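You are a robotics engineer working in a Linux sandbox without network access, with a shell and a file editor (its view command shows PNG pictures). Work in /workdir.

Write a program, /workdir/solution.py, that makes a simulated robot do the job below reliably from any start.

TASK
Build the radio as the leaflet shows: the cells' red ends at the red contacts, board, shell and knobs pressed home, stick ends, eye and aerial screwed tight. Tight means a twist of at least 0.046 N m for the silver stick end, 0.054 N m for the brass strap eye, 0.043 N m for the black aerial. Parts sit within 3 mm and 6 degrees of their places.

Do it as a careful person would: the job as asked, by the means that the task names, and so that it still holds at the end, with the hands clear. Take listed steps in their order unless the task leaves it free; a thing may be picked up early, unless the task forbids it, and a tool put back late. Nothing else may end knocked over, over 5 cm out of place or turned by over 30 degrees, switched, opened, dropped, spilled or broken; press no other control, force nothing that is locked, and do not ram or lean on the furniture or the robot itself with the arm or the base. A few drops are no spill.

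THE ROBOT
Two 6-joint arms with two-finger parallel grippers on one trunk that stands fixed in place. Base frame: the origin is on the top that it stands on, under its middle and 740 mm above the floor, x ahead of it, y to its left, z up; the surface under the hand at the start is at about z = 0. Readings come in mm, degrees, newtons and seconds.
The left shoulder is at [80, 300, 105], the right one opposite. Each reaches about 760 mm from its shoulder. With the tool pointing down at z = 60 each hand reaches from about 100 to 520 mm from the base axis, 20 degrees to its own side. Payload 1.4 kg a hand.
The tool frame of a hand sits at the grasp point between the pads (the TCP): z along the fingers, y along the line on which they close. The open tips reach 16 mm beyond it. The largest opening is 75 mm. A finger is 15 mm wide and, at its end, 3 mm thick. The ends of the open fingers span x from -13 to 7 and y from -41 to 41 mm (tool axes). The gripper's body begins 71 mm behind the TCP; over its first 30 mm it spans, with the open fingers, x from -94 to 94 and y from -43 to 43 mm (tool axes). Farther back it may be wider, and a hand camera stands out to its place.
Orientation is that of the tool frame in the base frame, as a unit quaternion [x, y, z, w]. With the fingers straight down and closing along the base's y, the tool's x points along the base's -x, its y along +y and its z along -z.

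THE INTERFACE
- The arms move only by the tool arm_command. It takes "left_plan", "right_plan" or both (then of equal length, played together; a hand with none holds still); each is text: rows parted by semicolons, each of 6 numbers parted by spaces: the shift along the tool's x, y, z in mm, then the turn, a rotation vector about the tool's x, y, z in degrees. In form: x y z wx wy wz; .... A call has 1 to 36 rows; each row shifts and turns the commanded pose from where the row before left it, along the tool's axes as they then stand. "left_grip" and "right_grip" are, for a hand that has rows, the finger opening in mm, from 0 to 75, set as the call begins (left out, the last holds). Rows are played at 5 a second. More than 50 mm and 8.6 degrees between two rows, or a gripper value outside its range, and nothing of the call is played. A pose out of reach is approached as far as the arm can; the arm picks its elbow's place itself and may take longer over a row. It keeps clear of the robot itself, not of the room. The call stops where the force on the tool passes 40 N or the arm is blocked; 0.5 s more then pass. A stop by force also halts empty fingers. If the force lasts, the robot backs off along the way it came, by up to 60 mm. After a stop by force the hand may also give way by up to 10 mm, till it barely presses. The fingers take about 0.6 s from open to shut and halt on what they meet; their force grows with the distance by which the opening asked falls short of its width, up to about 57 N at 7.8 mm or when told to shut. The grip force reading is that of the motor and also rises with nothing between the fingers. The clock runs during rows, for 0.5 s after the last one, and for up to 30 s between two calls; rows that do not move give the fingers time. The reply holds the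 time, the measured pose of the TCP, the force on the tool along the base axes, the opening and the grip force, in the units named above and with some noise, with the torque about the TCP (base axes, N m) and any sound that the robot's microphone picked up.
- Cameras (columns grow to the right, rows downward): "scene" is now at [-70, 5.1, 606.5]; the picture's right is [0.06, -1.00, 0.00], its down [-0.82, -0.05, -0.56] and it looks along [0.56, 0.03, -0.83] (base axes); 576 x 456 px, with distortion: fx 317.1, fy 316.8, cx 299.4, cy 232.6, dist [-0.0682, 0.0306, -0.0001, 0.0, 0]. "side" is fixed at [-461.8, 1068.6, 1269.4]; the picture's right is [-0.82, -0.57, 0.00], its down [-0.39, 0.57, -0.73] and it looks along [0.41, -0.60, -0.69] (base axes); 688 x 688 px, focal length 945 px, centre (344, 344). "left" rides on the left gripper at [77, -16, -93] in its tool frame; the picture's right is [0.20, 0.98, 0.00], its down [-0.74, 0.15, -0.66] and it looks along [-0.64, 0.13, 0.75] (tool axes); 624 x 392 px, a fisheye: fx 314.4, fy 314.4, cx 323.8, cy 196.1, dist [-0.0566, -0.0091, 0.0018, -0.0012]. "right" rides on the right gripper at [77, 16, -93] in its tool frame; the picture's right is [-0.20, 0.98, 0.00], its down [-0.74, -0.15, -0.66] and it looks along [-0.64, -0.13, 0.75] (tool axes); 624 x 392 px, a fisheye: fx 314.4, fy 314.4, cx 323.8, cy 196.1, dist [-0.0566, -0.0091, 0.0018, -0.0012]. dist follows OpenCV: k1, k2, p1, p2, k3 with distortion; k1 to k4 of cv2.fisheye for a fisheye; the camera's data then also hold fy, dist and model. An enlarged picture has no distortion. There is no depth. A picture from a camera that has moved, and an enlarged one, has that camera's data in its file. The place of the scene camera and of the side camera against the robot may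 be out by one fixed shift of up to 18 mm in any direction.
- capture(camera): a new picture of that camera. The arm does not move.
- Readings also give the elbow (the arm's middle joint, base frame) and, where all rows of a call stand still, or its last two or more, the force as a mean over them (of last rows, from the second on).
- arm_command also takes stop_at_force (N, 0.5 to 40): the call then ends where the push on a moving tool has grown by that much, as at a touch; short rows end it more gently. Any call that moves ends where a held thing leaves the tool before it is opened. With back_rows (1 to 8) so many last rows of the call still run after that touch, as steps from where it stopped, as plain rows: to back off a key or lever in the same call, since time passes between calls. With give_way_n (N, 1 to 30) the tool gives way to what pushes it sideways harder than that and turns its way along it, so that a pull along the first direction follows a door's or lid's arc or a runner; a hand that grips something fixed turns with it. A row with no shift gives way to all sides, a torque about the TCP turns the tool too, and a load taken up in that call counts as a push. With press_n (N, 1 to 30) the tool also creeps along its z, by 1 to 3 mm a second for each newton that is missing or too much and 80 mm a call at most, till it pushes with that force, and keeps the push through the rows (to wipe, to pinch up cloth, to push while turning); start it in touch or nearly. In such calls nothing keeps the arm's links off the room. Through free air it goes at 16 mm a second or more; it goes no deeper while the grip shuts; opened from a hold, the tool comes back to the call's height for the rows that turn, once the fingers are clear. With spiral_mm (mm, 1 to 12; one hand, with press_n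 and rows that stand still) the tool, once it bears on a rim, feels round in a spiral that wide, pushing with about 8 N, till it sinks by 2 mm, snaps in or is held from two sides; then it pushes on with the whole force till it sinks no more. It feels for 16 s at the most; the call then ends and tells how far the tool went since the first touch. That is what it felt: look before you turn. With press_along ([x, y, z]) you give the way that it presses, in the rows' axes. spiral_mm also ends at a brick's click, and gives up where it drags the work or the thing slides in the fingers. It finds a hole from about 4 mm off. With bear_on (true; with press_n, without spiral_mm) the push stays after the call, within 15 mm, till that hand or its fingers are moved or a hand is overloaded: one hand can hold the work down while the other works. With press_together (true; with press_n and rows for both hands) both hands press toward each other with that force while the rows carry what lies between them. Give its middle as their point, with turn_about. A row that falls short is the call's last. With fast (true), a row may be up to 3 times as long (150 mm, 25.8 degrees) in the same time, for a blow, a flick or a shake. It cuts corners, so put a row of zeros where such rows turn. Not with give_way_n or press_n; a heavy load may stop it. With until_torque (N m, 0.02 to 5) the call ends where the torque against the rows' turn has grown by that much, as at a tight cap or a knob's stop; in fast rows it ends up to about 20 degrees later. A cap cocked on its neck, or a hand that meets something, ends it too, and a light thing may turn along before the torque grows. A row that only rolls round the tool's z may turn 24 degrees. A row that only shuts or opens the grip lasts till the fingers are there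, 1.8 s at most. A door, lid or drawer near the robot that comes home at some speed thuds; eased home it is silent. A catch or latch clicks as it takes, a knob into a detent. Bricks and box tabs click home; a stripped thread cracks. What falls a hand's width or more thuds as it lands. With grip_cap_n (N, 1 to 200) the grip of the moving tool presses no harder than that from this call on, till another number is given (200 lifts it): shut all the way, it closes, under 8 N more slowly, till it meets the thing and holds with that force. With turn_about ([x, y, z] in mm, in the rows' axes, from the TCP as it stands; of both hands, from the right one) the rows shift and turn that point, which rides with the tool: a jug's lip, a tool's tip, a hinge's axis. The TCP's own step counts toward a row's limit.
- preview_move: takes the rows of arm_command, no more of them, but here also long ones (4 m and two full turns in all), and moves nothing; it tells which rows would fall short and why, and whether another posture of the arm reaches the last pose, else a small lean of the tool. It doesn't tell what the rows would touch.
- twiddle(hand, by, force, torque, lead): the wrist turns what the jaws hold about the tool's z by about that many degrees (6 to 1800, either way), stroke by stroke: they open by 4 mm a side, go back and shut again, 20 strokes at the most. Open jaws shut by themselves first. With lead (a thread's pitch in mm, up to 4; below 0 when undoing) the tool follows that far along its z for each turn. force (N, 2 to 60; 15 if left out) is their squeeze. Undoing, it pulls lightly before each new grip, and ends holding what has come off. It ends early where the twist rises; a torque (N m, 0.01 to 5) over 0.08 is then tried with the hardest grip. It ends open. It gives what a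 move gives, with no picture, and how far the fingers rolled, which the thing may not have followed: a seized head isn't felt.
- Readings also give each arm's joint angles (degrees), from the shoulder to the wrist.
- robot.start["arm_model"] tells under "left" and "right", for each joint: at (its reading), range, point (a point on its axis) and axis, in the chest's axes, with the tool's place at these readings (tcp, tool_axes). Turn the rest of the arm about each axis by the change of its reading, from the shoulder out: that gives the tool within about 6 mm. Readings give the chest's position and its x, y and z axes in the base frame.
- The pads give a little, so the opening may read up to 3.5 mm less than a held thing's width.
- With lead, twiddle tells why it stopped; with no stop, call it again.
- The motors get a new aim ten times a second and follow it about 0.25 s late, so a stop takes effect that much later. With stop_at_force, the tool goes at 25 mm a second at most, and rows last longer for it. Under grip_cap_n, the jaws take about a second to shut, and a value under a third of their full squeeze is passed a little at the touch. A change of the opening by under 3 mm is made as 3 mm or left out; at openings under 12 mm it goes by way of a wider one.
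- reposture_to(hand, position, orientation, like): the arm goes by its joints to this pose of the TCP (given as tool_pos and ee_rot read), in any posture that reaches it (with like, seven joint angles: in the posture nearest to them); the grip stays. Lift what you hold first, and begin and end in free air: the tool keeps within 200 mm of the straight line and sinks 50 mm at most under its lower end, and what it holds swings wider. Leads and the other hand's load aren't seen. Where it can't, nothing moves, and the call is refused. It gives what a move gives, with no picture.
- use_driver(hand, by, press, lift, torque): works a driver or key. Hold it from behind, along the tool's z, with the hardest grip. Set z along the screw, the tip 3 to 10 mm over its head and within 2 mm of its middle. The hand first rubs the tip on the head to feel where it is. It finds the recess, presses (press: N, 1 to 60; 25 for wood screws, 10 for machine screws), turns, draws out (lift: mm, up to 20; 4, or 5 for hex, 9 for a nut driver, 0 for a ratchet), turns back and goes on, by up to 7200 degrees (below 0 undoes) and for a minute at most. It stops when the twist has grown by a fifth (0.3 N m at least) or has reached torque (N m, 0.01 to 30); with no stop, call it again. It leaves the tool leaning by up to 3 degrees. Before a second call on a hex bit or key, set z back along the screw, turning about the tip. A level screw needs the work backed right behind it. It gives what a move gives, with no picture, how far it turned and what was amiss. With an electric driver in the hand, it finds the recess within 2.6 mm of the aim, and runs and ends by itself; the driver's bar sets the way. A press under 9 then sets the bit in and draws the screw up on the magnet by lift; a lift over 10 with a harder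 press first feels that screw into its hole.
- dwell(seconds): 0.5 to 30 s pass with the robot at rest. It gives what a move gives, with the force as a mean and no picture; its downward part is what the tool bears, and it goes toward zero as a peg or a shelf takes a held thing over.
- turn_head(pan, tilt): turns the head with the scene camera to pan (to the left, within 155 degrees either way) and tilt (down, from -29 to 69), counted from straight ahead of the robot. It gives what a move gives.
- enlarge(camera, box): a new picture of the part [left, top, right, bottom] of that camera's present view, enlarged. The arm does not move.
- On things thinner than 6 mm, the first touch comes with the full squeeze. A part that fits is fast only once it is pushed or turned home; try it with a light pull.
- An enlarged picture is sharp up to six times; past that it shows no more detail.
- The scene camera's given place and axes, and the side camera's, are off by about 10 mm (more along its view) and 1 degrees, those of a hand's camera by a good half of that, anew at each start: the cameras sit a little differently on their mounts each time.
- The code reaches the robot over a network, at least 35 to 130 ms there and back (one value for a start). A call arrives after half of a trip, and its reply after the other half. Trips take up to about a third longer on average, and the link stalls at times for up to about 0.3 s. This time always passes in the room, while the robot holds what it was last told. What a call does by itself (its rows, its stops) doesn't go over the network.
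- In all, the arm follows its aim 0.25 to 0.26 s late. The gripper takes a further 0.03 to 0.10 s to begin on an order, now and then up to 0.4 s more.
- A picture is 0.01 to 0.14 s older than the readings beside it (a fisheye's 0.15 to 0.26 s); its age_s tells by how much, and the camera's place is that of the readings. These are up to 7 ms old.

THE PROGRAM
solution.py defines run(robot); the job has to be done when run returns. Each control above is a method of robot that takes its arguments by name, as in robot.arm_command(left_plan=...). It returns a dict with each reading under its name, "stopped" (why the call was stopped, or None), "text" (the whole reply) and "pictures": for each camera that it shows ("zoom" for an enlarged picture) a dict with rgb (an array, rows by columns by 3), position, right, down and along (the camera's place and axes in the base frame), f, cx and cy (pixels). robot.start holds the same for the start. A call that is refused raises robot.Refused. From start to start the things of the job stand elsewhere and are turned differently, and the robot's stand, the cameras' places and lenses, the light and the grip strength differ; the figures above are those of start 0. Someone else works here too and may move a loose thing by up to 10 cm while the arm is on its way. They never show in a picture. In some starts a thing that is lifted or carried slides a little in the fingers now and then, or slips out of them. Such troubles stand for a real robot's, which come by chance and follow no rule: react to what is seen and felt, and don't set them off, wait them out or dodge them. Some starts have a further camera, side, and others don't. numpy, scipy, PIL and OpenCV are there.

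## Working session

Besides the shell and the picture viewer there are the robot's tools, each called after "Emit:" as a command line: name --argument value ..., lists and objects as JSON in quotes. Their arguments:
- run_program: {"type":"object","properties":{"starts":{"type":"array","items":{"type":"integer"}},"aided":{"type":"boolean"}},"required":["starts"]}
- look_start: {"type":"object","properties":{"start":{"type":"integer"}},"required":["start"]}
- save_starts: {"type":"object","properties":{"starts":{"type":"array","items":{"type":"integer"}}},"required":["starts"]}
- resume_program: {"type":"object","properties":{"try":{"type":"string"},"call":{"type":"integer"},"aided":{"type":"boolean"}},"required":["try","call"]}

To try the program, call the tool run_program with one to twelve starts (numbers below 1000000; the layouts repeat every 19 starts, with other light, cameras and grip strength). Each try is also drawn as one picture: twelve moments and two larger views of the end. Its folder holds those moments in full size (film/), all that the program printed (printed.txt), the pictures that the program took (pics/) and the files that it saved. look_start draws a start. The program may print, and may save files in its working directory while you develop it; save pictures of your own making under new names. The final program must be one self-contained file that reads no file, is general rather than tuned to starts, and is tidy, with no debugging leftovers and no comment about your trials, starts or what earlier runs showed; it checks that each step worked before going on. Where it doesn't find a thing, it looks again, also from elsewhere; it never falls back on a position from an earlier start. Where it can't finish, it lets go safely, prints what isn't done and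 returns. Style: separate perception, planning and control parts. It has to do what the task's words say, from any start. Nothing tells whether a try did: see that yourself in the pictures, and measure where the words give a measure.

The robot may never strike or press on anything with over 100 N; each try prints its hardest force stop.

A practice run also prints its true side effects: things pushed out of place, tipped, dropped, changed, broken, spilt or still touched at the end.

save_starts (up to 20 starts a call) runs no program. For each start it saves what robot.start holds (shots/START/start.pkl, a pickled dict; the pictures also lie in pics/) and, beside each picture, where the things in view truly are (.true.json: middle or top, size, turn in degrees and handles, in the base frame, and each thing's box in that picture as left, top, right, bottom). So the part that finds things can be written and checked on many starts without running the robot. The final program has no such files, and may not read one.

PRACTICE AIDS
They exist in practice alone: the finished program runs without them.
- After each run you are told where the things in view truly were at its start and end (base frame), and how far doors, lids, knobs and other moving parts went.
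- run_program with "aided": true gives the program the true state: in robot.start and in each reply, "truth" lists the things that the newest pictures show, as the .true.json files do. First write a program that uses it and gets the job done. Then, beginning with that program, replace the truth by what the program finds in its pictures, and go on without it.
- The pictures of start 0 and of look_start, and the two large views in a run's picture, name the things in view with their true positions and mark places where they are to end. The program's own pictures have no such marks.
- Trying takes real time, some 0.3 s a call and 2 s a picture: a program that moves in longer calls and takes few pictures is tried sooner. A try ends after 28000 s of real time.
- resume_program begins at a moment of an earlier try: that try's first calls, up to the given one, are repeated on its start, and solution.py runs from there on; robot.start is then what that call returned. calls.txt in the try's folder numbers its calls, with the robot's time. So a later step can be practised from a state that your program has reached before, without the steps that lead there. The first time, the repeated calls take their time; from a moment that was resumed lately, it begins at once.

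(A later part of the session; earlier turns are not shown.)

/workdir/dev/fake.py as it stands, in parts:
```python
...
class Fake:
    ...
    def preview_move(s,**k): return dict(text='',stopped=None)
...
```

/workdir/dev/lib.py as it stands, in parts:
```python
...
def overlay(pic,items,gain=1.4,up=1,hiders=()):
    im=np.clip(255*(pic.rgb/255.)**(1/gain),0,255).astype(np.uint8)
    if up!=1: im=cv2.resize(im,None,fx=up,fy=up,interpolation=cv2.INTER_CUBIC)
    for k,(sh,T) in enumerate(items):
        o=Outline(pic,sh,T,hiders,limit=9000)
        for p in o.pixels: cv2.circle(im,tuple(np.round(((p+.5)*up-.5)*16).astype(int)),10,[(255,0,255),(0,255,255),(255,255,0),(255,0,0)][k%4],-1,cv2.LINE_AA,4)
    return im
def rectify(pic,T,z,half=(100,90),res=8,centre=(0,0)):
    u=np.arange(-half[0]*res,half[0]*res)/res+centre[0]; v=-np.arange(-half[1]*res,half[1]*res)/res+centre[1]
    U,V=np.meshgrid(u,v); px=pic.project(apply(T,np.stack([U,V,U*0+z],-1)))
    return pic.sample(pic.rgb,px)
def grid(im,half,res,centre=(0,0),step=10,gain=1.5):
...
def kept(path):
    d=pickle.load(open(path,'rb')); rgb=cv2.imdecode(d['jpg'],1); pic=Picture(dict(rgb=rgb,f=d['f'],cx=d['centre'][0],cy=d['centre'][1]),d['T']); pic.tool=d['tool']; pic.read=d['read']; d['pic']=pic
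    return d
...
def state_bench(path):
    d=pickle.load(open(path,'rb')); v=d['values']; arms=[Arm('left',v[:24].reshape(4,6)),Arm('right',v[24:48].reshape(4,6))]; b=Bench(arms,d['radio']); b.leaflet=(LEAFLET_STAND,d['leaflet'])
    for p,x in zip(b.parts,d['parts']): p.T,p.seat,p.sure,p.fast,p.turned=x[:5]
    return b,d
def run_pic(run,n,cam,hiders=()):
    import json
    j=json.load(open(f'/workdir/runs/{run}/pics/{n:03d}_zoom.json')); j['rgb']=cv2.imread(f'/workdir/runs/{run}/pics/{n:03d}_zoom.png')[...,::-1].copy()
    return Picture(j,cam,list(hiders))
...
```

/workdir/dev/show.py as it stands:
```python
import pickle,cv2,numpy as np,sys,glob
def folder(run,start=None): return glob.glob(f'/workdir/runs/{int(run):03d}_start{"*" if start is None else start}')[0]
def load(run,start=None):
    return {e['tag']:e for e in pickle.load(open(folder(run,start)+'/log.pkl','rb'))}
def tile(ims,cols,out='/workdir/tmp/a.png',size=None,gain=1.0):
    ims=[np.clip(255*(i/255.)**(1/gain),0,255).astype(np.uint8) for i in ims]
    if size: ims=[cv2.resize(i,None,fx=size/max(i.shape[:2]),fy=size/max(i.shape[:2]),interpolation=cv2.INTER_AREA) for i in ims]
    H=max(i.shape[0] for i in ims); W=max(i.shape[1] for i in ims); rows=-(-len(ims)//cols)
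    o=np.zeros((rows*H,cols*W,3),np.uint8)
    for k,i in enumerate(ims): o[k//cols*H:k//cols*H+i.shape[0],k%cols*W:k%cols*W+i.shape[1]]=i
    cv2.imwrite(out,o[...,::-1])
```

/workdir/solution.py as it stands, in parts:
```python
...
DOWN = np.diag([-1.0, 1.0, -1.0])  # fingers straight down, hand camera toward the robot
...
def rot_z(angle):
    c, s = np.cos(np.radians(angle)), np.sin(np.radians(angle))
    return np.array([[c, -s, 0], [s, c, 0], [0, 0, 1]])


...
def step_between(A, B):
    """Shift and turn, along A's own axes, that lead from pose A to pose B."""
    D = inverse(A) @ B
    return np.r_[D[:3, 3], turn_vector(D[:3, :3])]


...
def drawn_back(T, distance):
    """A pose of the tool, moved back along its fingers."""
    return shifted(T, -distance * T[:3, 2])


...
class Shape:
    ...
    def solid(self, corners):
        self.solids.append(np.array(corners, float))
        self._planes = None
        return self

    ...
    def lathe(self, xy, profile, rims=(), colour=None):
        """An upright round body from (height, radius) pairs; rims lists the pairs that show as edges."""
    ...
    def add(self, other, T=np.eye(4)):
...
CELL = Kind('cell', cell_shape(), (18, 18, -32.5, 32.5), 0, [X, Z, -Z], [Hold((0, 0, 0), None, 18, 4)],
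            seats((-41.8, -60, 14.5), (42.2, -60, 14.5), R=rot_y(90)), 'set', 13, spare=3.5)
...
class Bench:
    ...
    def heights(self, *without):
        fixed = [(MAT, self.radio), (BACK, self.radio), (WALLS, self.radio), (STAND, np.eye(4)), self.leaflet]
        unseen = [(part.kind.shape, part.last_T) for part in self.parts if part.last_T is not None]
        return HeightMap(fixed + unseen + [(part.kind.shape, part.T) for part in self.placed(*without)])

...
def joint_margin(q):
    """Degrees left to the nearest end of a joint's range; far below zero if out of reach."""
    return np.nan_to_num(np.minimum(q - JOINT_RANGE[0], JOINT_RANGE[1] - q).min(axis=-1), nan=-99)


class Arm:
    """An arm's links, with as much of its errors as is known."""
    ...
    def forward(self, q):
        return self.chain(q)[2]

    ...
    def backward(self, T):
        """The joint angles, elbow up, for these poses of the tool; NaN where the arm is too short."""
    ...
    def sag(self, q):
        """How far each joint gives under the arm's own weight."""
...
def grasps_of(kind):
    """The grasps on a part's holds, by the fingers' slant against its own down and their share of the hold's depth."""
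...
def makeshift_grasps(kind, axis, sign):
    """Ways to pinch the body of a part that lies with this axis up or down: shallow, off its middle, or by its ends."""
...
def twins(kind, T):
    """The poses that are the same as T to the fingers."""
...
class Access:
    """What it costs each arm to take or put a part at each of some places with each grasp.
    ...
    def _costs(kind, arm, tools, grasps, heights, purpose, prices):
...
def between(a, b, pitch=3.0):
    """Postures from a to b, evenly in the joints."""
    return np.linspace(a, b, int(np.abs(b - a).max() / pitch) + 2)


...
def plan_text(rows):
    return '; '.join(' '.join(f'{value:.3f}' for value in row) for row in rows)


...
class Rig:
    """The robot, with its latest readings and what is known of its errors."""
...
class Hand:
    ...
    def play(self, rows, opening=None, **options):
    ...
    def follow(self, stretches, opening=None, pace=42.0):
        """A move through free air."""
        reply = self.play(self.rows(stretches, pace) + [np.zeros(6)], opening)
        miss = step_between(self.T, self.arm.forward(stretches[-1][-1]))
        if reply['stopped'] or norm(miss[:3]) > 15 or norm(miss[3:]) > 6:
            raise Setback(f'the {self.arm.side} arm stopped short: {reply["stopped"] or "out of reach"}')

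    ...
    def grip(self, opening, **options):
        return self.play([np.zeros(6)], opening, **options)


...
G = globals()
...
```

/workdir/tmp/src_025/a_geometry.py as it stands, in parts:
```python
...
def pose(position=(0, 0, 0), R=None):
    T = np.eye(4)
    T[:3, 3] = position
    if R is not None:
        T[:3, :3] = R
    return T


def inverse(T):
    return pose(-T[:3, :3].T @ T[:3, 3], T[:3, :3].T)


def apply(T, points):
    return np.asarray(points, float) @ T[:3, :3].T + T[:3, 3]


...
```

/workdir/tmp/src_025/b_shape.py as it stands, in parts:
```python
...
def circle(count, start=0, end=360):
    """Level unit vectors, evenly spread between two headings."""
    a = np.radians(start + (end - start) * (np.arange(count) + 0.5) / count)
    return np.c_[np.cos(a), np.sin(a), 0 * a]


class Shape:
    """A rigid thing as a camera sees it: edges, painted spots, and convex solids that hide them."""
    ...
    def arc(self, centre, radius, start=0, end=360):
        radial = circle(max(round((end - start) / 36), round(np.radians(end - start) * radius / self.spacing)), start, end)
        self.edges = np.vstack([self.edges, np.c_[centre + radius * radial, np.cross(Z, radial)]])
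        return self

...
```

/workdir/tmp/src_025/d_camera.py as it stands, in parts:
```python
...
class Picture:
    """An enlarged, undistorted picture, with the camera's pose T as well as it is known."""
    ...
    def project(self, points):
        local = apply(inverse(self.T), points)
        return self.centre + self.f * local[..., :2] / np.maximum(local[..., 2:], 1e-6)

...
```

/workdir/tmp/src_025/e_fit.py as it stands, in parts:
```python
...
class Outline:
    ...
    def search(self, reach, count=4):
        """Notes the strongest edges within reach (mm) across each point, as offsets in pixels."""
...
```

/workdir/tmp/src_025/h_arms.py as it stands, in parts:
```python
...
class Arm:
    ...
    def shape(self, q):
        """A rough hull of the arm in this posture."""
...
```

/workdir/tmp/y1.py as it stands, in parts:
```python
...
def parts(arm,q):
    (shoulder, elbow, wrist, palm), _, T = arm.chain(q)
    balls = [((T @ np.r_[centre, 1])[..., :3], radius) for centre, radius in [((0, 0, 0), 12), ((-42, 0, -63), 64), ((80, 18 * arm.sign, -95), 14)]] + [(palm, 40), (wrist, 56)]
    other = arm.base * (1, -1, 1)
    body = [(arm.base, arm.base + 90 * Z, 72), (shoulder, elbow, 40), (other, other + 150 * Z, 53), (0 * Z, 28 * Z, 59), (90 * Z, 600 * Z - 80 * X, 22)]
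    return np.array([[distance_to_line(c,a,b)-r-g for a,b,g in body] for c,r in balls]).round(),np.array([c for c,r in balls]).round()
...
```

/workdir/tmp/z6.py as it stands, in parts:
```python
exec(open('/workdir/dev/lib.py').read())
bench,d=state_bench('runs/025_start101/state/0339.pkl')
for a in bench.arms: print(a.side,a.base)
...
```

```bash
cd /workdir; export PYTHONPATH=$PYTHONPATH:/workdir/dev OMP_NUM_THREADS=1; ls runs/025_start101/pics | sed -n '200,330p' | grep json | tr '\n' ' ' | cut -c1-700; echo; sed -n 83,99p src/b_shape.py; sed -n 86,119p src/e_fit.py; grep -n "def find_leaflet" -A14 src/f_find.py;  grep -n "def find_radio" -A22 src/f_find.py
```

```text
155_zoom.json 158_zoom.json 161_zoom.json 164_zoom.json 168_zoom.json 178_zoom.json 185_zoom.json 188_zoom.json 190_zoom.json 192_zoom.json 194_zoom.json 198_zoom.json 202_zoom.json 204_zoom.json 205_zoom.json 206_zoom.json 207_zoom.json 208_zoom.json 209_zoom.json 210_zoom.json 211_zoom.json 212_zoom.json 214_zoom.json 215_zoom.json 216_zoom.json 217_zoom.json 218_zoom.json 220_zoom.json 223_zoom.json 224_zoom.json 225_zoom.json 226_zoom.json 227_zoom.json 228_zoom.json 229_zoom.json 230_zoom.json 231_zoom.json 232_zoom.json 233_zoom.json 234_zoom.json 235_zoom.json 236_zoom.json 238_zoom.json 241_zoom.json 242_zoom.json 243_zoom.json 244_zoom.json 245_zoom.json 246_zoom.json 247_zoom.json 

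    def lathe(self, xy, profile, rims=(), colour=None):
        """An upright round body from (height, radius) pairs; rims lists the pairs that show as edges."""
        for (z0, r0), (z1, r1) in zip(profile, profile[1:]):
            if z1 <= z0:
                continue
            taper = (r1 - r0) / (z1 - z0)
            for along in self._fractions(np.hypot(z1 - z0, r1 - r0))[:, 0]:
                self.rounds = np.vstack([self.rounds, np.r_[xy, z0 + along * (z1 - z0), Z, r0 + along * (r1 - r0), taper]])
            self.solid(np.vstack([np.r_[xy, z] + r * circle(16) for z, r in ((z0, r0), (z1, r1))]))
            rings = min(6, round((z1 - z0) / 6)) if min(r0, r1) > 3 else 0
            for along in (np.arange(rings) + 0.5) / max(rings, 1):
                ring = np.r_[xy, z0 + along * (z1 - z0)] + (r0 + along * (r1 - r0)) * circle(10)
                self.paint(colour, ring, unit(circle(10) - taper * Z))
        for k in rims:
            self.arc(np.r_[xy, profile[k][0]], profile[k][1])
        return self

def belief(T, shift, tilt, spin=None, axes=np.eye(3)):
    """Information matrix for steps of T, from tolerances along and about the given world axes."""
    shift, turns = np.broadcast_to(shift, 3), np.broadcast_to(tilt, 3).astype(float)
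    if spin is not None:
        turns[2] = spin
    local = np.kron(np.eye(2), axes.T @ T[:3, :3])
    return local.T @ np.diag(1.0 / np.r_[shift, turns] ** 2) @ local


def fit_shape(pictures, shape, T, prior, hiders=None, reaches=(4.0, 2.0, 1.0), expected=None):
    """Moves the shape from pose T until its edges lie on those of the pictures.

    The prior (an information matrix) holds it near the expected pose, or else near T.
    hiders gives for each picture the (shape, pose, skin) of what may stand in front.
    """
    expected = T if expected is None else expected
    hiders = hiders or [()] * len(pictures)
    information, outlines = np.zeros((6, 6)), []
    for reach in reaches:
        outlines = [Outline(p, shape, T, h) for p, h in zip(pictures, hiders)]
        outlines = [o.search(reach) for o in outlines if len(o.points) > 5]
        for spread in reach * np.array([0.5, 0.35, 0.25, 0.17, 0.12, 0.12]):
            information, gradient = np.zeros((6, 6)), -prior @ step_between(expected, T)
            for outline in outlines:
                misses, slopes = outline.misses(T)
                votes = outline.votes(misses, spread)
                votes /= votes.sum(axis=1, keepdims=True) + 0.25
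                votes *= (outline.spacing / 5.0 / outline.blur(max(spread / 2, 0.12)) ** 2)[:, None]
                information += (slopes.T * votes.sum(axis=1)) @ slopes
                gradient += slopes.T @ (votes * misses).sum(axis=1)
            T = stepped(T, np.linalg.solve(information + prior, gradient))
    length = sum(o.spacing * len(o.points) for o in outlines)
    agreeing = sum(o.spacing * o.votes(o.misses(T)[0], 0.25).max(axis=1).sum() for o in outlines)
    return Fit(T, agreeing / max(length, 1.0), length, information)
292:def find_leaflet(picture, guess):
293-    matcher = Matcher(picture, LEAFLET, apply(guess, (0, 80, 135)), 150, 180)
294-    starts = [matcher.slide(guess @ pose(R=rot_z(yaw)), (0, 80, 135))[1] for yaw in range(-15, 16, 3)]
295-    fits = [fit_shape([picture], LEAFLET, T, belief(T, (20, 20, 0.7), 0.2, 3), reaches=(14, 7, 4)) for T in starts]
296-    return max(fits, key=lambda fit: fit.support)
297-
298-
299-def find_fingers(pictures, openings):
300-    """Fits the fingers to pictures that are posed in the tool's frame, each with its own opening."""
301-    prior, first = belief(np.eye(4), 6, 0.6), finger_shape(openings[0])
302-    starts = [pose(shift) for shift in itertools.product((-7, 0, 7), (-6, 0, 6), (-7, 0, 7))]
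303-    rough = [fit_shape(pictures[:1], first, T, prior, reaches=(4, 2), expected=np.eye(4)) for T in starts]
304-    T = max(rough, key=lambda fit: fit.support).T
305-    return [fit_shape([picture], finger_shape(opening), T, prior, reaches=(2, 1, 0.7), expected=np.eye(4))
306-            for picture, opening in zip(pictures, openings)]
279:def find_radio(picture, guess, reach, yaws, tilt):
280-    """Fits the back shell to a picture whose camera may be far from where it is thought to be."""
281-    matcher = Matcher(picture, BACK, guess[:3, 3], 75, reach)
282-    matches = sorted((matcher.slide(guess @ pose(R=rot_z(yaw)), 8 * Z, picture.hiders) for yaw in yaws), key=lambda m: -m[0])
283-    fits = []
284-    for T, first in itertools.product([matches[0][1], guess, matches[1][1]], (6, 14)):
285-        fit = fit_shape([picture], BACK, T, belief(T, 20, tilt), [picture.hiders], narrowing(first))
286-        fits.append(fit_shape([picture], BACK, fit.T, belief(T, 40, 2 * tilt), [picture.hiders], (2, 1, 0.7)))
287-        if fits[-1].support > 0.68:
288-            break
289-    return max(fits, key=lambda fit: fit.support)
290-
291-
292-def find_leaflet(picture, guess):
293-    matcher = Matcher(picture, LEAFLET, apply(guess, (0, 80, 135)), 150, 180)
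294-    starts = [matcher.slide(guess @ pose(R=rot_z(yaw)), (0, 80, 135))[1] for yaw in range(-15, 16, 3)]
295-    fits = [fit_shape([picture], LEAFLET, T, belief(T, (20, 20, 0.7), 0.2, 3), reaches=(14, 7, 4)) for T in starts]
296-    return max(fits, key=lambda fit: fit.support)
297-
298-
299-def find_fingers(pictures, openings):
300-    """Fits the fingers to pictures that are posed in the tool's frame, each with its own opening."""
301-    prior, first = belief(np.eye(4), 6, 0.6), finger_shape(openings[0])
```

```bash
cd /workdir; export PYTHONPATH=$PYTHONPATH:/workdir/dev OMP_NUM_THREADS=1; cat > tmp/z7.py <<'E'
exec(open('/workdir/dev/lib.py').read())
import json
ims=[]
def foot_pics(run):
    bench,d=state_bench(sorted(glob.glob(f'runs/{run}/state/*.pkl'))[0]); o=inverse(d['to_true'])[:3,3]; out=[]
    for f in sorted(glob.glob(f'runs/{run}/pics/*_zoom.json'))[:260]:
        n=int(f.split('/')[-1].split('_')[0])
        if json.load(open(f))['position'][2]>520:
            pic=run_pic(run,n,d['cam']); px=pic.project(o+25*Z+45*circle(8))
            if (px>0).all() and (px<pic.rgb.shape[1::-1]).all(): out.append(pic)
    return sorted(out,key=lambda p:-p.f),o
if __name__=='__main__':
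  for run in ('025_start101','025_start102','025_start98'):
    P,o=foot_pics(run); print(run,len(P),o,[round(p.f) for p in P[:3]])
    if P: ims.append(grid(rectify(P[0],pose(o),25,(70,70),3),(70,70),3,gain=1.2) if ims else grid(rectify(P[0],pose(o),25,(70,70),3),(70,70),3,gain=1.2))
  cv2.imwrite('tmp/a.png',cv2.resize(np.hstack(ims),None,fx=1.2,fy=1.2)[...,::-1])
E
python tmp/z7.py
```

```text
025_start101 1 [-16.56   1.06   0.  ] [384]
025_start102 0 [-2.87  2.67  0.  ] []
025_start98 0 [5.16 0.51 0.  ] []
```

```bash
cd /workdir; export PYTHONPATH=$PYTHONPATH:/workdir/dev OMP_NUM_THREADS=1; cat > tmp/z8.py <<'E'
exec(open('/workdir/dev/lib.py').read())
import json
def plain(run,k=4):
    bench,d=state_bench(sorted(glob.glob(f'runs/{run}/state/*.pkl'))[0]); o=inverse(d['to_true'])[:3,3]
    j=json.load(open(f'runs/{run}/pics/000_scene.json')); im=cv2.imread(f'runs/{run}/pics/000_scene.png')[...,::-1]
    K=np.array([[j['f'],0,j['cx']-.5],[0,j.get('fy',j['f']),j['cy']-.5],[0,0,1]]); f=j['f']*k
    c=apply(inverse(d['cam']),o+25*Z); N=np.array([[f,0,250-f*c[0]/c[2]],[0,f,250-f*c[1]/c[2]],[0,0,1]])
    m=cv2.initUndistortRectifyMap(K,np.array(j['dist']),None,N,(500,500),cv2.CV_32FC1); rgb=cv2.remap(np.ascontiguousarray(im),*m,cv2.INTER_CUBIC)
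    return Picture(dict(rgb=rgb,f=f,cx=N[0,2]+.5,cy=N[1,2]+.5),d['cam']),o
if __name__=='__main__':
  ims=[]
  sh=Shape().arc(0*Z,50).arc(25*Z,50); 
  for run in ('025_start101','025_start102','025_start98','025_start95','025_start113'):
    p,o=plain(run); ims.append(overlay(p,[(sh,pose(o))],gain=1.2))
  d=kept('runs/025_start101/keep/0171_look.pkl'); ims.append(cv2.resize(overlay(d['pic'],[(sh,pose((-16.56+3.5,1.06-1.5,0)))],gain=1.1),(500,500)))
  cv2.imwrite('tmp/a.png',np.vstack([np.hstack(ims[:3]),np.hstack(ims[3:])])[...,::-1])
E
python tmp/z8.py; grep "saw cell" runs/025_start101/trace.txt | sed -n 2,3p
```

```text
[ 171  288.4]   saw cell 0.58 [ 51.2 -16.1   8.4] up [ 1. -0. -0.] vs truth [ 2.6 -3.5 -0.6]
[ 188  312.6]   saw cell 0.64 [ 50.5 -16.2   8.6] up [ 1. -0.  0.] vs truth [ 2.  -3.6 -0.4]
```

View /workdir/tmp/a.png

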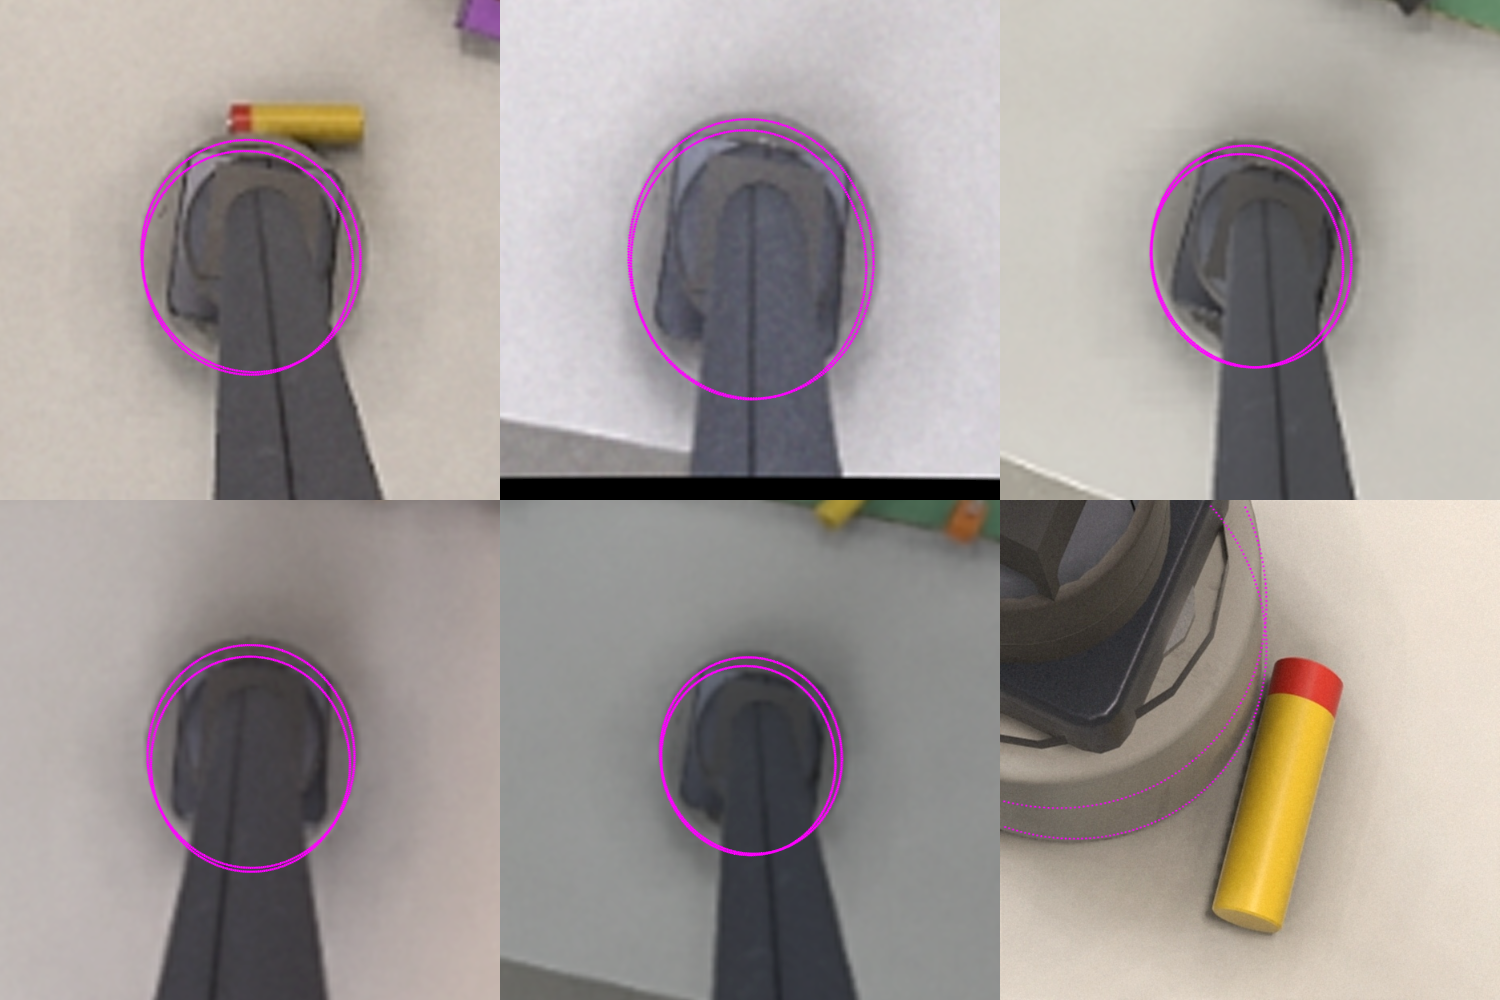

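```bash
cd /workdir; grep -l preview_move dev/*.py tmp/*.py | head; grep -n "preview_move" -B22 -A6 $(grep -l preview_move dev/*.py tmp/*.py | tail -1) | cut -c1-200 | head -60; cat dev/build.py | cut -c1-200
```

```text
dev/e5.py
dev/fake.py
dev/harness.py
tmp/x9.py
9-        if not len(k): continue
10-        room=room_to_itself(arm,q[k]); k=k[room>-18]; room=room[room>-18]; pick=rng.permutation(len(k))[:70]
11-        print(name,arm.side,len(k),np.percentile(room,(10,50,90)) if len(k) else '')
12-        out+=[(name,arm.side,q[k[j]].round(2).tolist(),75 if gs[k[j]].width>40 else 27) for j in pick]
13-print(len(out))
14-src=''.join(open(f).read() for f in sorted(glob.glob('src/*.py')))
15-src+=f'''
16-import pickle
17-CASES={out!r}
18-def run(robot):
19-    rig=Rig(robot); H={{a.side:h for a,h in rig.hands.items()}}; res=[]
20-    for side in ('left','right'):
21-        other=H['right' if side=='left' else 'left']; hand=H[side]
22-        sw=0 if other.arm.side=='right' else -20
23-        other.follow([between(other.joints,np.array([sw,-5,95,62,90,0.])),between(np.array([sw,-5,95,62,90,0.]),np.array([sw,-35,95,45,90,100.]))])
24-        hand.follow([between(hand.joints,np.array([30,10,105,62,90,0.]))])
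25-        for w in (75,27):
26-            hand.grip(w); hand.play([np.zeros(6)])
27-            for name,s,q,ww in CASES:
28-                if s!=side or ww!=w: continue
29-                q=np.array(q); T=hand.ideal.forward(q); q0=hand.ideal.backward(hand.read_pose)
30-                P=[hand.read_pose]+list(hand.ideal.forward(np.linspace(q0,q,7)[1:]))
31:                try: t=robot.preview_move(**{{side+'_plan':plan_text([step_between(A,B) for A,B in itertools.pairwise(P)])}})['text']
32-                except robot.Refused as e: t='REFUSED '+str(e)
33-                res.append((name,s,q,w,t))
34-        hand.follow([between(hand.joints,np.array([0,-5,95,62,90,0.]))])
35-    pickle.dump(res,open('prev.pkl','wb')); print(len(res))
36-'''
37-open('solution.py','w').write(src)
import sys,glob
s=''.join(open(f).read() for f in sorted(glob.glob('/workdir/src/*.py')))
if sys.argv[1]!='final':
    args=sys.argv[2:]
    for a in [a for a in args if a.endswith('.pkl')]:
        s+='\nSAVED = '+repr(open(a,'rb').read())+'\nSTART = '+repr(open(a.split('state/')[0]+'start.pkl','rb').read())+'\n'
    hooks=''.join(open(f'/workdir/dev/{f}.py').read()+'\n' for f in ['truth']+[a for a in args if not a.endswith('.pkl')]+['hooks'])
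    s+='\nHOOKS = '+repr(hooks)+'\n'+open('/workdir/dev/harness.py').read()
open('/workdir/solution.py','w').write(s); compile(s,'solution.py','exec'); print(s.count('\n'),'lines')
```

```bash
cd /workdir; export PYTHONPATH=$PYTHONPATH:/workdir/dev OMP_NUM_THREADS=1; grep -n "STAND\b" src/*.py dev/*.py tmp/v2.py | grep -v LEAFLET_STAND | cut -c1-170; cat > tmp/z9.py <<'E'
exec(open('/workdir/dev/lib.py').read())
rng=np.random.default_rng(1); out=[]
# candidates for the cell at the mast
bench,d=state_bench('runs/025_start101/state/0339.pkl'); part=bench.parts[2]
STAND=Shape().add(Shape().lathe(O,[(0,50),(45,50)]).solid(np.vstack([48*Z+38*circle(8),(-70,0,400)+25*circle(8)])),pose((-14,-1,0)))
old=room_to_itself; room_to_itself=lambda arm,q: old(arm,q)+60
H=bench.heights(part); gs=makeshift_grasps(CELL,1,1)+grasps_of(CELL)
for arm in bench.arms:
    tools=np.array([t@g.T for t in twins(CELL,part.T) for g in gs]); G=np.array(gs*2); k=np.flatnonzero((tools[:,2,2]<-.76)&(np.abs(tools[:,2,1])<.33))
    c=Access._costs(CELL,arm,tools[k],G[k],H,'take',())+[g.cost for g in G[k]]; o=np.argsort(c); o=o[np.isfinite(c[o])]
    print(arm.side,len(o))
    for j in o[:14]:
        q=arm.backward(tools[k[j]]); print('  ',round(c[j],1),tools[k[j]][:3,3],tools[k[j]][:3,2],q.round(),round(float(old(arm,q))))
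    for j in o[:30]:
        for T in (tools[k[j]],drawn_back(tools[k[j]],45)):
            q=arm.backward(T); out.append(('cell',arm.side,(q-arm.sag(q)).round(2).tolist()))
room_to_itself=old
for side in ('left','right'):
    arm=Arm(side); q=rng.uniform([20,-50,120,-15,65,-70],[110,10,170,75,115,70],(200000,6)); T=arm.forward(q); cam=(T@[77,16*arm.sign,-93,1])[:,:3]
    k=np.flatnonzero((T[:,2,3]>18)&(T[:,2,3]<80)&(T[:,2,2]<-.45)&(np.abs(T[:,2,1])<.33)&(cam[:,2]>25)&(cam[:,2]<100)&(T[:,0,3]>120)); k=k[old(arm,q[k])>0]; k=k[old(arm,q[k])<70]
    print(side,len(k)); out+=[('fold',side,q[j].round(2).tolist()) for j in k[:170]]
out+=[('fold','right',[66,-26,152.5,15,96,0])]
src=''.join(open(f).read() for f in sorted(glob.glob('src/*.py')))
src+=f'''
import pickle
CASES={out!r}
def run(robot):
    rig=Rig(robot); H={{a.side:h for a,h in rig.hands.items()}}; res=[]
    for side in ('left','right'):
        other=H['right' if side=='left' else 'left']; hand=H[side]
        sw=0 if other.arm.side=='right' else -20
        other.follow([between(other.joints,np.array([sw,-5,95,62,90,0.])),between(np.array([sw,-5,95,62,90,0.]),np.array([sw,-35,95,45,90,100.]))])
        hand.follow([between(hand.joints,np.array([30,10,105,62,90,0.]))])
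        hand.grip(27); hand.play([np.zeros(6)])
        def ask(q):
            q0=hand.ideal.backward(hand.read_pose); T=hand.ideal.forward(q)
            P=[hand.read_pose]+list(hand.ideal.forward(np.linspace(q0,q,7)[1:]))
            try: return robot.preview_move(**{{side+'_plan':plan_text([step_between(A,B) for A,B in itertools.pairwise(P)])}})['text']
            except robot.Refused as e: return 'REFUSED '+str(e)
        for name,s,q in CASES:
            if s==side: res.append((name,s,np.array(q),27,ask(np.array(q))))
        for ang,yaw,z in ((0,0,25),(0,90,25),(35,0,25),(35,60,25),(60,90,25),(0,90,60)):
            sg=-hand.arm.sign; lo,hi=20,170
            for _ in range(7):
                r=(lo+hi)/2; q=hand.ideal.backward(pose(rot_z(sg*ang)@(r*X)+z*Z,rot_z(-sg*yaw)@DOWN))
                t=ask(q) if joint_margin(q)>0 else 'short joint'
                if 'short' in t: lo=r; last=t
                else: hi=r
            print(side,ang,yaw,z,round(hi,1),last[-70:].replace(chr(10),' '))
        hand.follow([between(hand.joints,np.array([0,-5,95,62,90,0.]))])
    pickle.dump(res,open('prev.pkl','wb')); print(len(res))
'''
open('solution.py','w').write(src); print(len(out))
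E
python tmp/z9.py
```

```text
src/c_parts.py:224:JIG, BACK, STAND = jig_shape(), back_shape(), stand_shape()
src/g_map.py:89:        fixed = [(MAT, self.radio), (BACK, self.radio), (WALLS, self.radio), (STAND, np.eye(4)), self.leaflet]
src/g_map.py:122:            pixels, strengths = colour_patches(picture, kind, known, [(STAND, np.eye(4))] + [h[:2] for h in picture.hiders])
left 2
   23.5 [ 57.07 -15.27  27.19] [-0.57 -0.09 -0.82] [ 65.  23. 113.  52.  52.  72.] -12
   28.5 [ 57.07 -15.27  27.19] [-0.57 -0.09 -0.82] [ 65.  23. 113.  52.  52.  72.] -12
right 0
left 3166
right 3169
345
```

```bash
cd /workdir; export PYTHONPATH=$PYTHONPATH:/workdir/dev OMP_NUM_THREADS=1; python - <<'E'
s=open('tmp/z9.py').read()
s=s.replace("Shape().lathe(O,[(0,50),(45,50)]).solid(np.vstack([48*Z+38*circle(8),(-70,0,400)+25*circle(8)]))","Shape().lathe(O,[(0,50),(57,50),(57,33),(85,33)]).solid(np.vstack([85*Z+22*circle(8),(-50,0,400)+22*circle(8)]))")
open('tmp/z9.py','w').write(s)
E
python tmp/z9.py; sed -n 1,58p src/g_map.py
```

```text
left 26
   15.5 [ 62.43 -14.42  21.49] [-0.4  -0.06 -0.91] [ 68.  18. 114.  50.  62.  77.] -7
   15.8 [ 54.43 -15.68  21.49] [-0.4  -0.06 -0.91] [ 70.  18. 114.  49.  62.  79.] -14
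   16.2 [ 57.1  -15.26  21.49] [-0.4  -0.06 -0.91] [ 69.  18. 114.  50.  62.  78.] -12
   17.2 [ 54.43 -15.68  24.55] [-0.4  -0.06 -0.91] [ 70.  17. 114.  50.  62.  79.] -14
   17.3 [ 59.77 -14.84  21.49] [-0.4  -0.06 -0.91] [ 69.  18. 114.  50.  62.  78.] -9
   17.7 [ 57.1  -15.26  24.55] [-0.4  -0.06 -0.91] [ 69.  18. 114.  50.  62.  78.] -12
   19.5 [ 59.77 -14.84  24.55] [-0.4  -0.06 -0.91] [ 69.  18. 114.  50.  62.  78.] -9
   20.5 [ 62.43 -14.42  21.49] [-0.4  -0.06 -0.91] [ 68.  18. 114.  50.  62.  77.] -7
   20.6 [ 62.43 -14.42  24.55] [-0.4  -0.06 -0.91] [ 68.  18. 113.  51.  62.  77.] -7
   20.8 [ 54.43 -15.68  21.49] [-0.4  -0.06 -0.91] [ 70.  18. 114.  49.  62.  79.] -14
   21.2 [ 57.1  -15.26  21.49] [-0.4  -0.06 -0.91] [ 69.  18. 114.  50.  62.  78.] -12
   21.8 [ 54.43 -15.68  27.62] [-0.4  -0.06 -0.91] [ 70.  17. 114.  51.  62.  79.] -14
   22.2 [ 54.43 -15.68  24.55] [-0.4  -0.06 -0.91] [ 70.  17. 114.  50.  62.  79.] -14
   22.2 [ 65.07 -14.    21.06] [-0.57 -0.09 -0.82] [ 76.  14. 113.  53.  50. -95.] -26
right 2
   23.3 [ 57.07 -15.27  27.19] [-0.57 -0.09 -0.82] [ 68.  27. 107.  61.  61.  50.] -12
   28.3 [ 57.07 -15.27  27.19] [-0.57 -0.09 -0.82] [ 68.  27. 107.  61.  61.  50.] -12
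left 3166
right 3169
397


# ======================================================================
# Perception: what stands where
# ======================================================================

CLEARLY_SEEN, FOUND = 0.62, 0.38  # scores of a sighting


class HeightMap:
    """The height of whatever stands on the table, in cells of a millimetre."""

    ORIGIN, SIZE = np.array([-150, -700]), (1000, 1550)
    MARGINS = (1, 3, 6, 12, 18, 24)

    def __init__(self, things):
        """things lists (shape, pose) pairs."""
        self.heights = np.zeros(self.SIZE, np.float32)
        solids = [apply(T, corners) for shape, T in things for corners in shape.solids]
        for corners in sorted(solids, key=lambda c: c[:, 2].max()):
            outline = cv2.convexHull(np.round(16 * (corners[:, :2] - self.ORIGIN)[:, ::-1]).astype(np.int32))
            cv2.fillConvexPoly(self.heights, outline, float(corners[:, 2].max()), shift=4)

    @staticmethod
    def _disc(radius):
        return cv2.getStructuringElement(cv2.MORPH_ELLIPSE, (2 * radius + 1,) * 2)

    def _widened(self):
        layers = [self.heights]
        for growth in np.diff(np.r_[0, self.MARGINS]):
            layers.append(cv2.dilate(layers[-1], self._disc(growth)))
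        return np.array(layers[1:])

    def _narrowed(self):
        return cv2.erode(self.heights, self._disc(2))

    def _cells(self, points):
        return tuple(np.clip((points[..., k] - self.ORIGIN[k] + 0.5).astype(int), 0, self.SIZE[k] - 1) for k in (0, 1))

    def height(self, points, level):
        """The greatest height within the margin of this level around each point."""
        return self._widened[(np.minimum(level, len(self.MARGINS) - 1), *self._cells(points))]

    def floor(self, points):
        """The height of what is wide enough to carry a part at these points."""
        return self._narrowed[self._cells(points)]


@dataclass(eq=False)
class Part:
    kind: Kind
    T: np.ndarray = None  # None while it is in a hand or its place is unknown
    seat: int = None      # which of its kind's seats it has been put on
    sure: bool = True     # false until a hand's camera has seen how it lies
    fast: bool = False    # it is on its seat, and pressed home or screwed tight if it has to be
    turned: float = 0.0   # degrees by which it has been screwed on
```

Emit:
run_program --starts '[101,96,102]' --aided true

```text
start 101: the program ran to its end; ended at 78 s after 491 calls; force stops 0; side effects: none; picture: runs/026_start101/film.png
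truly, at the start (base frame, mm): yellow cell middle [65.0, -14.0, 9.0], turned 99.0 degrees; yellow cell middle [250.0, -60.0, 17.0], turned -90.0 degrees; black display middle [392.0, -217.0, 22.0], turned 69.0 degrees; purple radio module middle [142.0, -108.0, 27.0], turned -11.0 degrees; red gimbal middle [425.0, 57.0, 32.0], turned -98.0 degrees; orange switch middle [216.0, -300.0, 32.0], turned 176.0 degrees; blue gimbal middle [410.0, -306.0, 32.0], turned -19.0 degrees; orange switch middle [349.0, -292.0, 32.0], turned -159.0 degrees; green main board middle [224.0, -143.0, 15.0], turned -48.0 degrees; white front shell middle [264.0, 350.0, 21.0], turned 87.0 degrees; silver stick end middle [319.0, -205.0, 14.0], turned 85.0 degrees; black knob middle [137.0, 256.0, 8.0], turned -94.0 degrees; silver stick end middle [297.0, -261.0, 14.0], turned 130.0 degrees; black knob middle [196.0, 227.0, 16.0], turned 130.0 degrees; brass strap eye middle [310.0, 225.0, 21.0], turned -90.0 degrees; black aerial middle [405.0, -60.0, 48.0], turned -90.0 degrees
truly, at the end (base frame, mm): yellow cell middle [65.0, -14.0, 9.0], turned 99.0 degrees; yellow cell middle [250.0, -60.0, 17.0], turned -90.0 degrees; black display middle [392.0, -217.0, 22.0], turned 69.0 degrees; purple radio module middle [142.0, -108.0, 27.0], turned -11.0 degrees; red gimbal middle [425.0, 57.0, 32.0], turned -98.0 degrees; orange switch middle [216.0, -300.0, 32.0], turned 176.0 degrees; blue gimbal middle [410.0, -306.0, 32.0], turned -19.0 degrees; orange switch middle [349.0, -292.0, 32.0], turned -159.0 degrees; green main board middle [224.0, -143.0, 15.0], turned -48.0 degrees; white front shell middle [264.0, 350.0, 21.0], turned 87.0 degrees; silver stick end middle [319.0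, -205.0, 14.0], turned 85.0 degrees; black knob middle [137.0, 256.0, 8.0], turned -94.0 degrees; silver stick end middle [297.0, -261.0, 14.0], turned 130.0 degrees; black knob middle [196.0, 227.0, 16.0], turned 130.0 degrees; brass strap eye middle [310.0, 225.0, 21.0], turned -90.0 degrees; black aerial middle [405.0, -60.0, 48.0], turned -90.0 degrees
left 0 0 25 99.7 ith the tool turned by [-11.0, 11.0, 0.0] degrees about the base axes)
left 0 90 25 76.2  with the tool turned by [0.0, 15.0, 0.0] degrees about the base axes)
left 35 0 25 96.2  mm and 1.0 degrees; another posture of the arm reaches the last pose)
left 35 60 25 78.6 with the tool turned by [-8.0, 13.0, 0.0] degrees about the base axes)
left 60 90 25 126.6  with the tool turned by [0.0, 15.0, 0.0] degrees about the base axes)
left 0 90 60 68.0  with the tool turned by [0.0, 30.0, 0.0] degrees about the base axes)
right 0 0 25 105.5 with the tool turned by [-15.0, 0.0, 0.0] degrees about the base axes)
right 0 90 25 79.8 ith the tool turned by [-11.0, 11.0, 0.0] degrees about the base axes)
right 35 0 25 82.1  with the tool turned by [0.0, 15.0, 0.0] degrees about the base axes)
right 35 60 25 76.2 with the tool turned by [-4.0, 14.0, 0.0] degrees about the base axes)
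right 60 90 25 129.0 ith the tool turned by [-11.0, 11.0, 0.0] degrees about the base axes)
right 0 90 60 70.4  with the tool turned by [0.0, 30.0, 0.0] degrees about the base axes)
397

start 96: the program ran to its end; ended at 56 s after 491 calls; force stops 0; side effects: none; picture: runs/026_start96/film.png
truly, at the start (base frame, mm): yellow cell middle [155.0, 31.0, 9.0], turned -68.0 degrees; yellow cell middle [300.0, -10.0, 17.0], turned -90.0 degrees; black display middle [207.0, -37.0, 22.0], turned 18.0 degrees; purple radio module middle [231.0, -278.0, 30.0], turned -60.0 degrees; red gimbal middle [466.0, 267.0, 32.0], turned -162.0 degrees; orange switch middle [347.0, -175.0, 32.0], turned -117.0 degrees; blue gimbal middle [378.0, -274.0, 32.0], turned 140.0 degrees; orange switch middle [359.0, -113.0, 32.0], turned 34.0 degrees; green main board middle [310.0, -110.0, 15.0], turned -90.0 degrees; white front shell middle [255.0, 448.0, 21.0], turned 45.0 degrees; silver stick end middle [405.0, -140.0, 14.0], turned -119.0 degrees; black knob middle [212.0, 252.0, 16.0], turned 89.0 degrees; silver stick end middle [336.0, -212.0, 14.0], turned 119.0 degrees; black knob middle [280.0, 282.0, 16.0], turned 175.0 degrees; brass strap eye middle [379.0, 261.0, 16.0], turned 180.0 degrees; black aerial middle [455.0, -10.0, 48.0], turned -90.0 degrees
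truly, at the end (base frame, mm): yellow cell middle [155.0, 31.0, 9.0], turned -68.0 degrees; yellow cell middle [300.0, -10.0, 17.0], turned -90.0 degrees; black display middle [207.0, -37.0, 22.0], turned 18.0 degrees; purple radio module middle [231.0, -278.0, 30.0], turned -60.0 degrees; red gimbal middle [466.0, 267.0, 32.0], turned -162.0 degrees; orange switch middle [347.0, -175.0, 32.0], turned -117.0 degrees; blue gimbal middle [378.0, -274.0, 32.0], turned 140.0 degrees; orange switch middle [359.0, -113.0, 32.0], turned 34.0 degrees; green main board middle [310.0, -110.0, 15.0], turned -90.0 degrees; white front shell middle [255.0, 448.0, 21.0], turned 45.0 degrees; silver stick end middle [405.0, -140.0, 14.0], turned -119.0 degrees; black knob middle [212.0, 252.0, 16.0], turned 89.0 degrees; silver stick end middle [336.0, -212.0, 14.0], turned 119.0 degrees; black knob middle [280.0, 282.0, 16.0], turned 175.0 degrees; brass strap eye middle [379.0, 261.0, 16.0], turned 180.0 degrees; black aerial middle [455.0, -10.0, 48.0], turned -90.0 degrees
left 0 0 25 100.9 ith the tool turned by [-11.0, 11.0, 0.0] degrees about the base axes)
left 0 90 25 75.1  with the tool turned by [0.0, 15.0, 0.0] degrees about the base axes)
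left 35 0 25 92.7  mm and 0.0 degrees; another posture of the arm reaches the last pose)
left 35 60 25 76.2 with the tool turned by [-8.0, 13.0, 0.0] degrees about the base axes)
left 60 90 25 124.3  with the tool turned by [0.0, 15.0, 0.0] degrees about the base axes)
left 0 90 60 65.7  with the tool turned by [0.0, 30.0, 0.0] degrees about the base axes)
right 0 0 25 106.7 with the tool turned by [-15.0, 0.0, 0.0] degrees about the base axes)
right 0 90 25 79.8 ith the tool turned by [-11.0, 11.0, 0.0] degrees about the base axes)
right 35 0 25 80.9  with the tool turned by [0.0, 15.0, 0.0] degrees about the base axes)
right 35 60 25 76.2  with the tool turned by [7.0, 13.0, 0.0] degrees about the base axes)
right 60 90 25 127.8  with the tool turned by [0.0, 15.0, 0.0] degrees about the base axes)
right 0 90 60 70.4  with the tool turned by [0.0, 30.0, 0.0] degrees about the base axes)
397

start 102: the program ran to its end; ended at 75 s after 491 calls; force stops 0; side effects: none; picture: runs/026_start102/film.png
truly, at the start (base frame, mm): yellow cell middle [250.0, -110.0, 17.0], turned -90.0 degrees; yellow cell middle [270.0, -96.0, 17.0], turned 89.0 degrees; black display middle [466.0, -349.0, 22.0], turned 158.0 degrees; purple radio module middle [483.0, -184.0, 30.0], turned 179.0 degrees; red gimbal middle [442.0, 88.0, 32.0], turned -50.0 degrees; orange switch middle [237.0, -357.0, 32.0], turned -180.0 degrees; blue gimbal middle [418.0, -234.0, 32.0], turned -134.0 degrees; orange switch middle [173.0, -273.0, 8.0], turned 159.0 degrees; green main board middle [288.0, -204.0, 15.0], turned -173.0 degrees; white front shell middle [268.0, 391.0, 21.0], turned 54.0 degrees; silver stick end middle [409.0, -298.0, 14.0], turned 179.0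 degrees; black knob middle [196.0, 171.0, 8.0], turned -31.0 degrees; silver stick end middle [335.0, -363.0, 14.0], turned -103.0 degrees; black knob middle [284.0, 175.0, 16.0], turned 135.0 degrees; brass strap eye middle [330.0, 152.0, 16.0], turned -2.0 degrees; black aerial middle [455.0, -110.0, 48.0], turned -90.0 degrees
truly, at the end (base frame, mm): yellow cell middle [250.0, -110.0, 17.0], turned -90.0 degrees; yellow cell middle [270.0, -96.0, 17.0], turned 89.0 degrees; black display middle [466.0, -349.0, 22.0], turned 158.0 degrees; purple radio module middle [483.0, -184.0, 30.0], turned 179.0 degrees; red gimbal middle [442.0, 88.0, 32.0], turned -50.0 degrees; orange switch middle [237.0, -357.0, 32.0], turned -180.0 degrees; blue gimbal middle [418.0, -234.0, 32.0], turned -134.0 degrees; orange switch middle [173.0, -273.0, 8.0], turned 159.0 degrees; green main board middle [288.0, -204.0, 15.0], turned -173.0 degrees; white front shell middle [268.0, 391.0, 21.0], turned 54.0 degrees; silver stick end middle [409.0, -298.0, 14.0], turned 179.0 degrees; black knob middle [196.0, 171.0, 8.0], turned -31.0 degrees; silver stick end middle [335.0, -363.0, 14.0], turned -103.0 degrees; black knob middle [284.0, 175.0, 16.0], turned 135.0 degrees; brass strap eye middle [330.0, 152.0, 16.0], turned -2.0 degrees; black aerial middle [455.0, -110.0, 48.0], turned -90.0 degrees
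left 0 0 25 104.4 ith the tool turned by [-11.0, 11.0, 0.0] degrees about the base axes)
left 0 90 25 78.6  with the tool turned by [0.0, 15.0, 0.0] degrees about the base axes)
left 35 0 25 89.1  mm and 1.0 degrees; another posture of the arm reaches the last pose)
left 35 60 25 78.6 with the tool turned by [-7.0, 13.0, 0.0] degrees about the base axes)
left 60 90 25 127.8  with the tool turned by [0.0, 15.0, 0.0] degrees about the base axes)
left 0 90 60 69.2  with the tool turned by [0.0, 30.0, 0.0] degrees about the base axes)
right 0 0 25 106.7 with the tool turned by [-15.0, 0.0, 0.0] degrees about the base axes)
right 0 90 25 78.6 ith the tool turned by [-11.0, 11.0, 0.0] degrees about the base axes)
right 35 0 25 83.3  with the tool turned by [0.0, 15.0, 0.0] degrees about the base axes)
right 35 60 25 77.4 with the tool turned by [-4.0, 14.0, 0.0] degrees about the base axes)
right 60 90 25 127.8 ith the tool turned by [-11.0, 11.0, 0.0] degrees about the base axes)
right 0 90 60 70.4  with the tool turned by [0.0, 30.0, 0.0] degrees about the base axes)
397
```

```bash
cd /workdir; export PYTHONPATH=$PYTHONPATH:/workdir/dev OMP_NUM_THREADS=1; cat > tmp/a1.py <<'E'
exec(open('/workdir/dev/lib.py').read())
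import re
R=pickle.load(open('runs/026_start101/prev.pkl','rb')); seen=set()
for name,s,q,w,t in R:
    T=Arm(s).forward(q); key=(s,*q.round())
    if name=='cell' and T[2,3]<40 and key not in seen:
        seen.add(key); print(s,T[:3,3],T[:3,2],q.round(),round(float(room_to_itself(Arm(s),q))),'ok' if 'short' not in t else re.sub(r'\s+',' ',t)[-230:][:150])
F=[r for r in R if r[0]=='fold']; print(len(F),sum('short' in r[4] for r in F), F[-1][4][-300:])
for run in (96,102): print(sum('short' in r[4] for r in pickle.load(open(f'runs/026_start{run}/prev.pkl','rb')) if r[0]=='fold'))
for name,s,q,w,t in [r for r in F if 'short' in r[4]][:30]:
    a=Arm(s); T=a.forward(q); print(s,q.round(),apply(T,(77,16*a.sign,-93)).round(),round(float(room_to_itself(a,q))),re.search(r'by ([\d.]+) mm',t)[0] if re.search(r'by ([\d.]+) mm',t) else t[-100:])
E
python tmp/a1.py | cut -c1-260
```

```text
left [ 67.52 -31.87  39.86] [-0.45 -0.16 -0.88] [ 68.  18. 113.  50.  62.  77.] 5 ok
left [ 64.74 -32.24  39.97] [-0.45 -0.16 -0.88] [ 69.  18. 113.  50.  62.  78.] 2 ok
left [ 66.45 -31.93  38.4 ] [-0.62 -0.17 -0.77] [ 76.  13. 112.  53.  50. -95.] -8 ok
right [60.7  -2.64 26.28] [-0.55 -0.03 -0.83] [ 68.  27. 107.  62.  60.  50.] -10 right hand would fall short: row 6 (row 6: the arm would meet the robot's body; short by 6.0 mm and 1.0 degrees; no clear posture reaches the last pos
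341 22 right hand would fall short: row 6 (row 6: the arm would meet the robot's body; short by 4.0 mm and 1.0 degrees; no clear posture reaches the last pose from here; it does with the tool turned by [-5.0, -11.0, -9.0] degrees about the base axes)
22
23
left [ 83. -48. 167.   3. 109.   0.] [ 83. 175.  33.] 14 by 8.0 mm
left [ 60. -49. 154.  32.  97.   3.] [ 92. 216.  83.] 1 by 16.0 mm
left [ 42. -44. 159.  25. 114.  20.] [125. 213.  49.] 21 by 9.0 mm
left [ 63. -43. 158.  18.  81.   6.] [ 76. 185.  63.] 27 by 8.0 mm
left [ 74. -45. 167.   5. 108.   5.] [ 90. 181.  26.] 14 by 9.0 mm
left [ 38. -46. 150.  39.  77. -30.] [147. 270.  96.] 2 by 6.0 mm
left [ 56. -35. 158.  18. 100.  20.] [ 93. 175.  49.] 42 by 11.0 mm
left [ 46. -35. 164.   4.  81.   2.] [118. 192.  28.] 30 by 4.0 mm
left [ 27. -33. 147.  38.  73.  -1.] [119. 232. 100.] 2 by 6.0 mm
left [ 50. -38. 155.  27. 101.  16.] [100. 198.  62.] 22 by 3.0 mm
right [ 80.  -2. 130.   3. 107.  35.] [54. 12. 83.] 2 by 14.0 mm
right [ 76. -49. 159.  29. 107.  29.] [  38. -186.   64.] 30 by 3.0 mm
right [ 58. -36. 160.  18.  66. -20.] [ 109. -211.   39.] 11 by 21.0 mm
right [ 70. -19. 146.  37. 104. -11.] [ 114. -227.   84.] 0 by 8.0 mm
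right [ 61. -38. 158.  15.  94.  11.] [  89. -178.   52.] 38 by 14.0 mm
right [ 57. -49. 163.  11. 102.  12.] [ 109. -181.   48.] 29 by 11.0 mm
right [ 37. -33. 149.  34.  83.  -0.] [ 117. -228.   86.] 3 by 11.0 mm
right [ 29. -37. 159.  19.  92.  13.] [ 131. -213.   49.] 25 by 3.0 mm
right [ 66. -40. 164.   6.  96.  22.] [  69. -154.   42.] 29 by 7.0 mm
right [ 63. -49. 163.  17.  86.  22.] [  52. -176.   58.] 30 by 11.0 mm
right [ 42. -38. 161.  11.  78.  -3.] [ 129. -205.   43.] 27 by 8.0 mm
right [ 66. -26. 152.  15.  96.   0.] [ 107. -174.   53.] 46 by 4.0 mm
```

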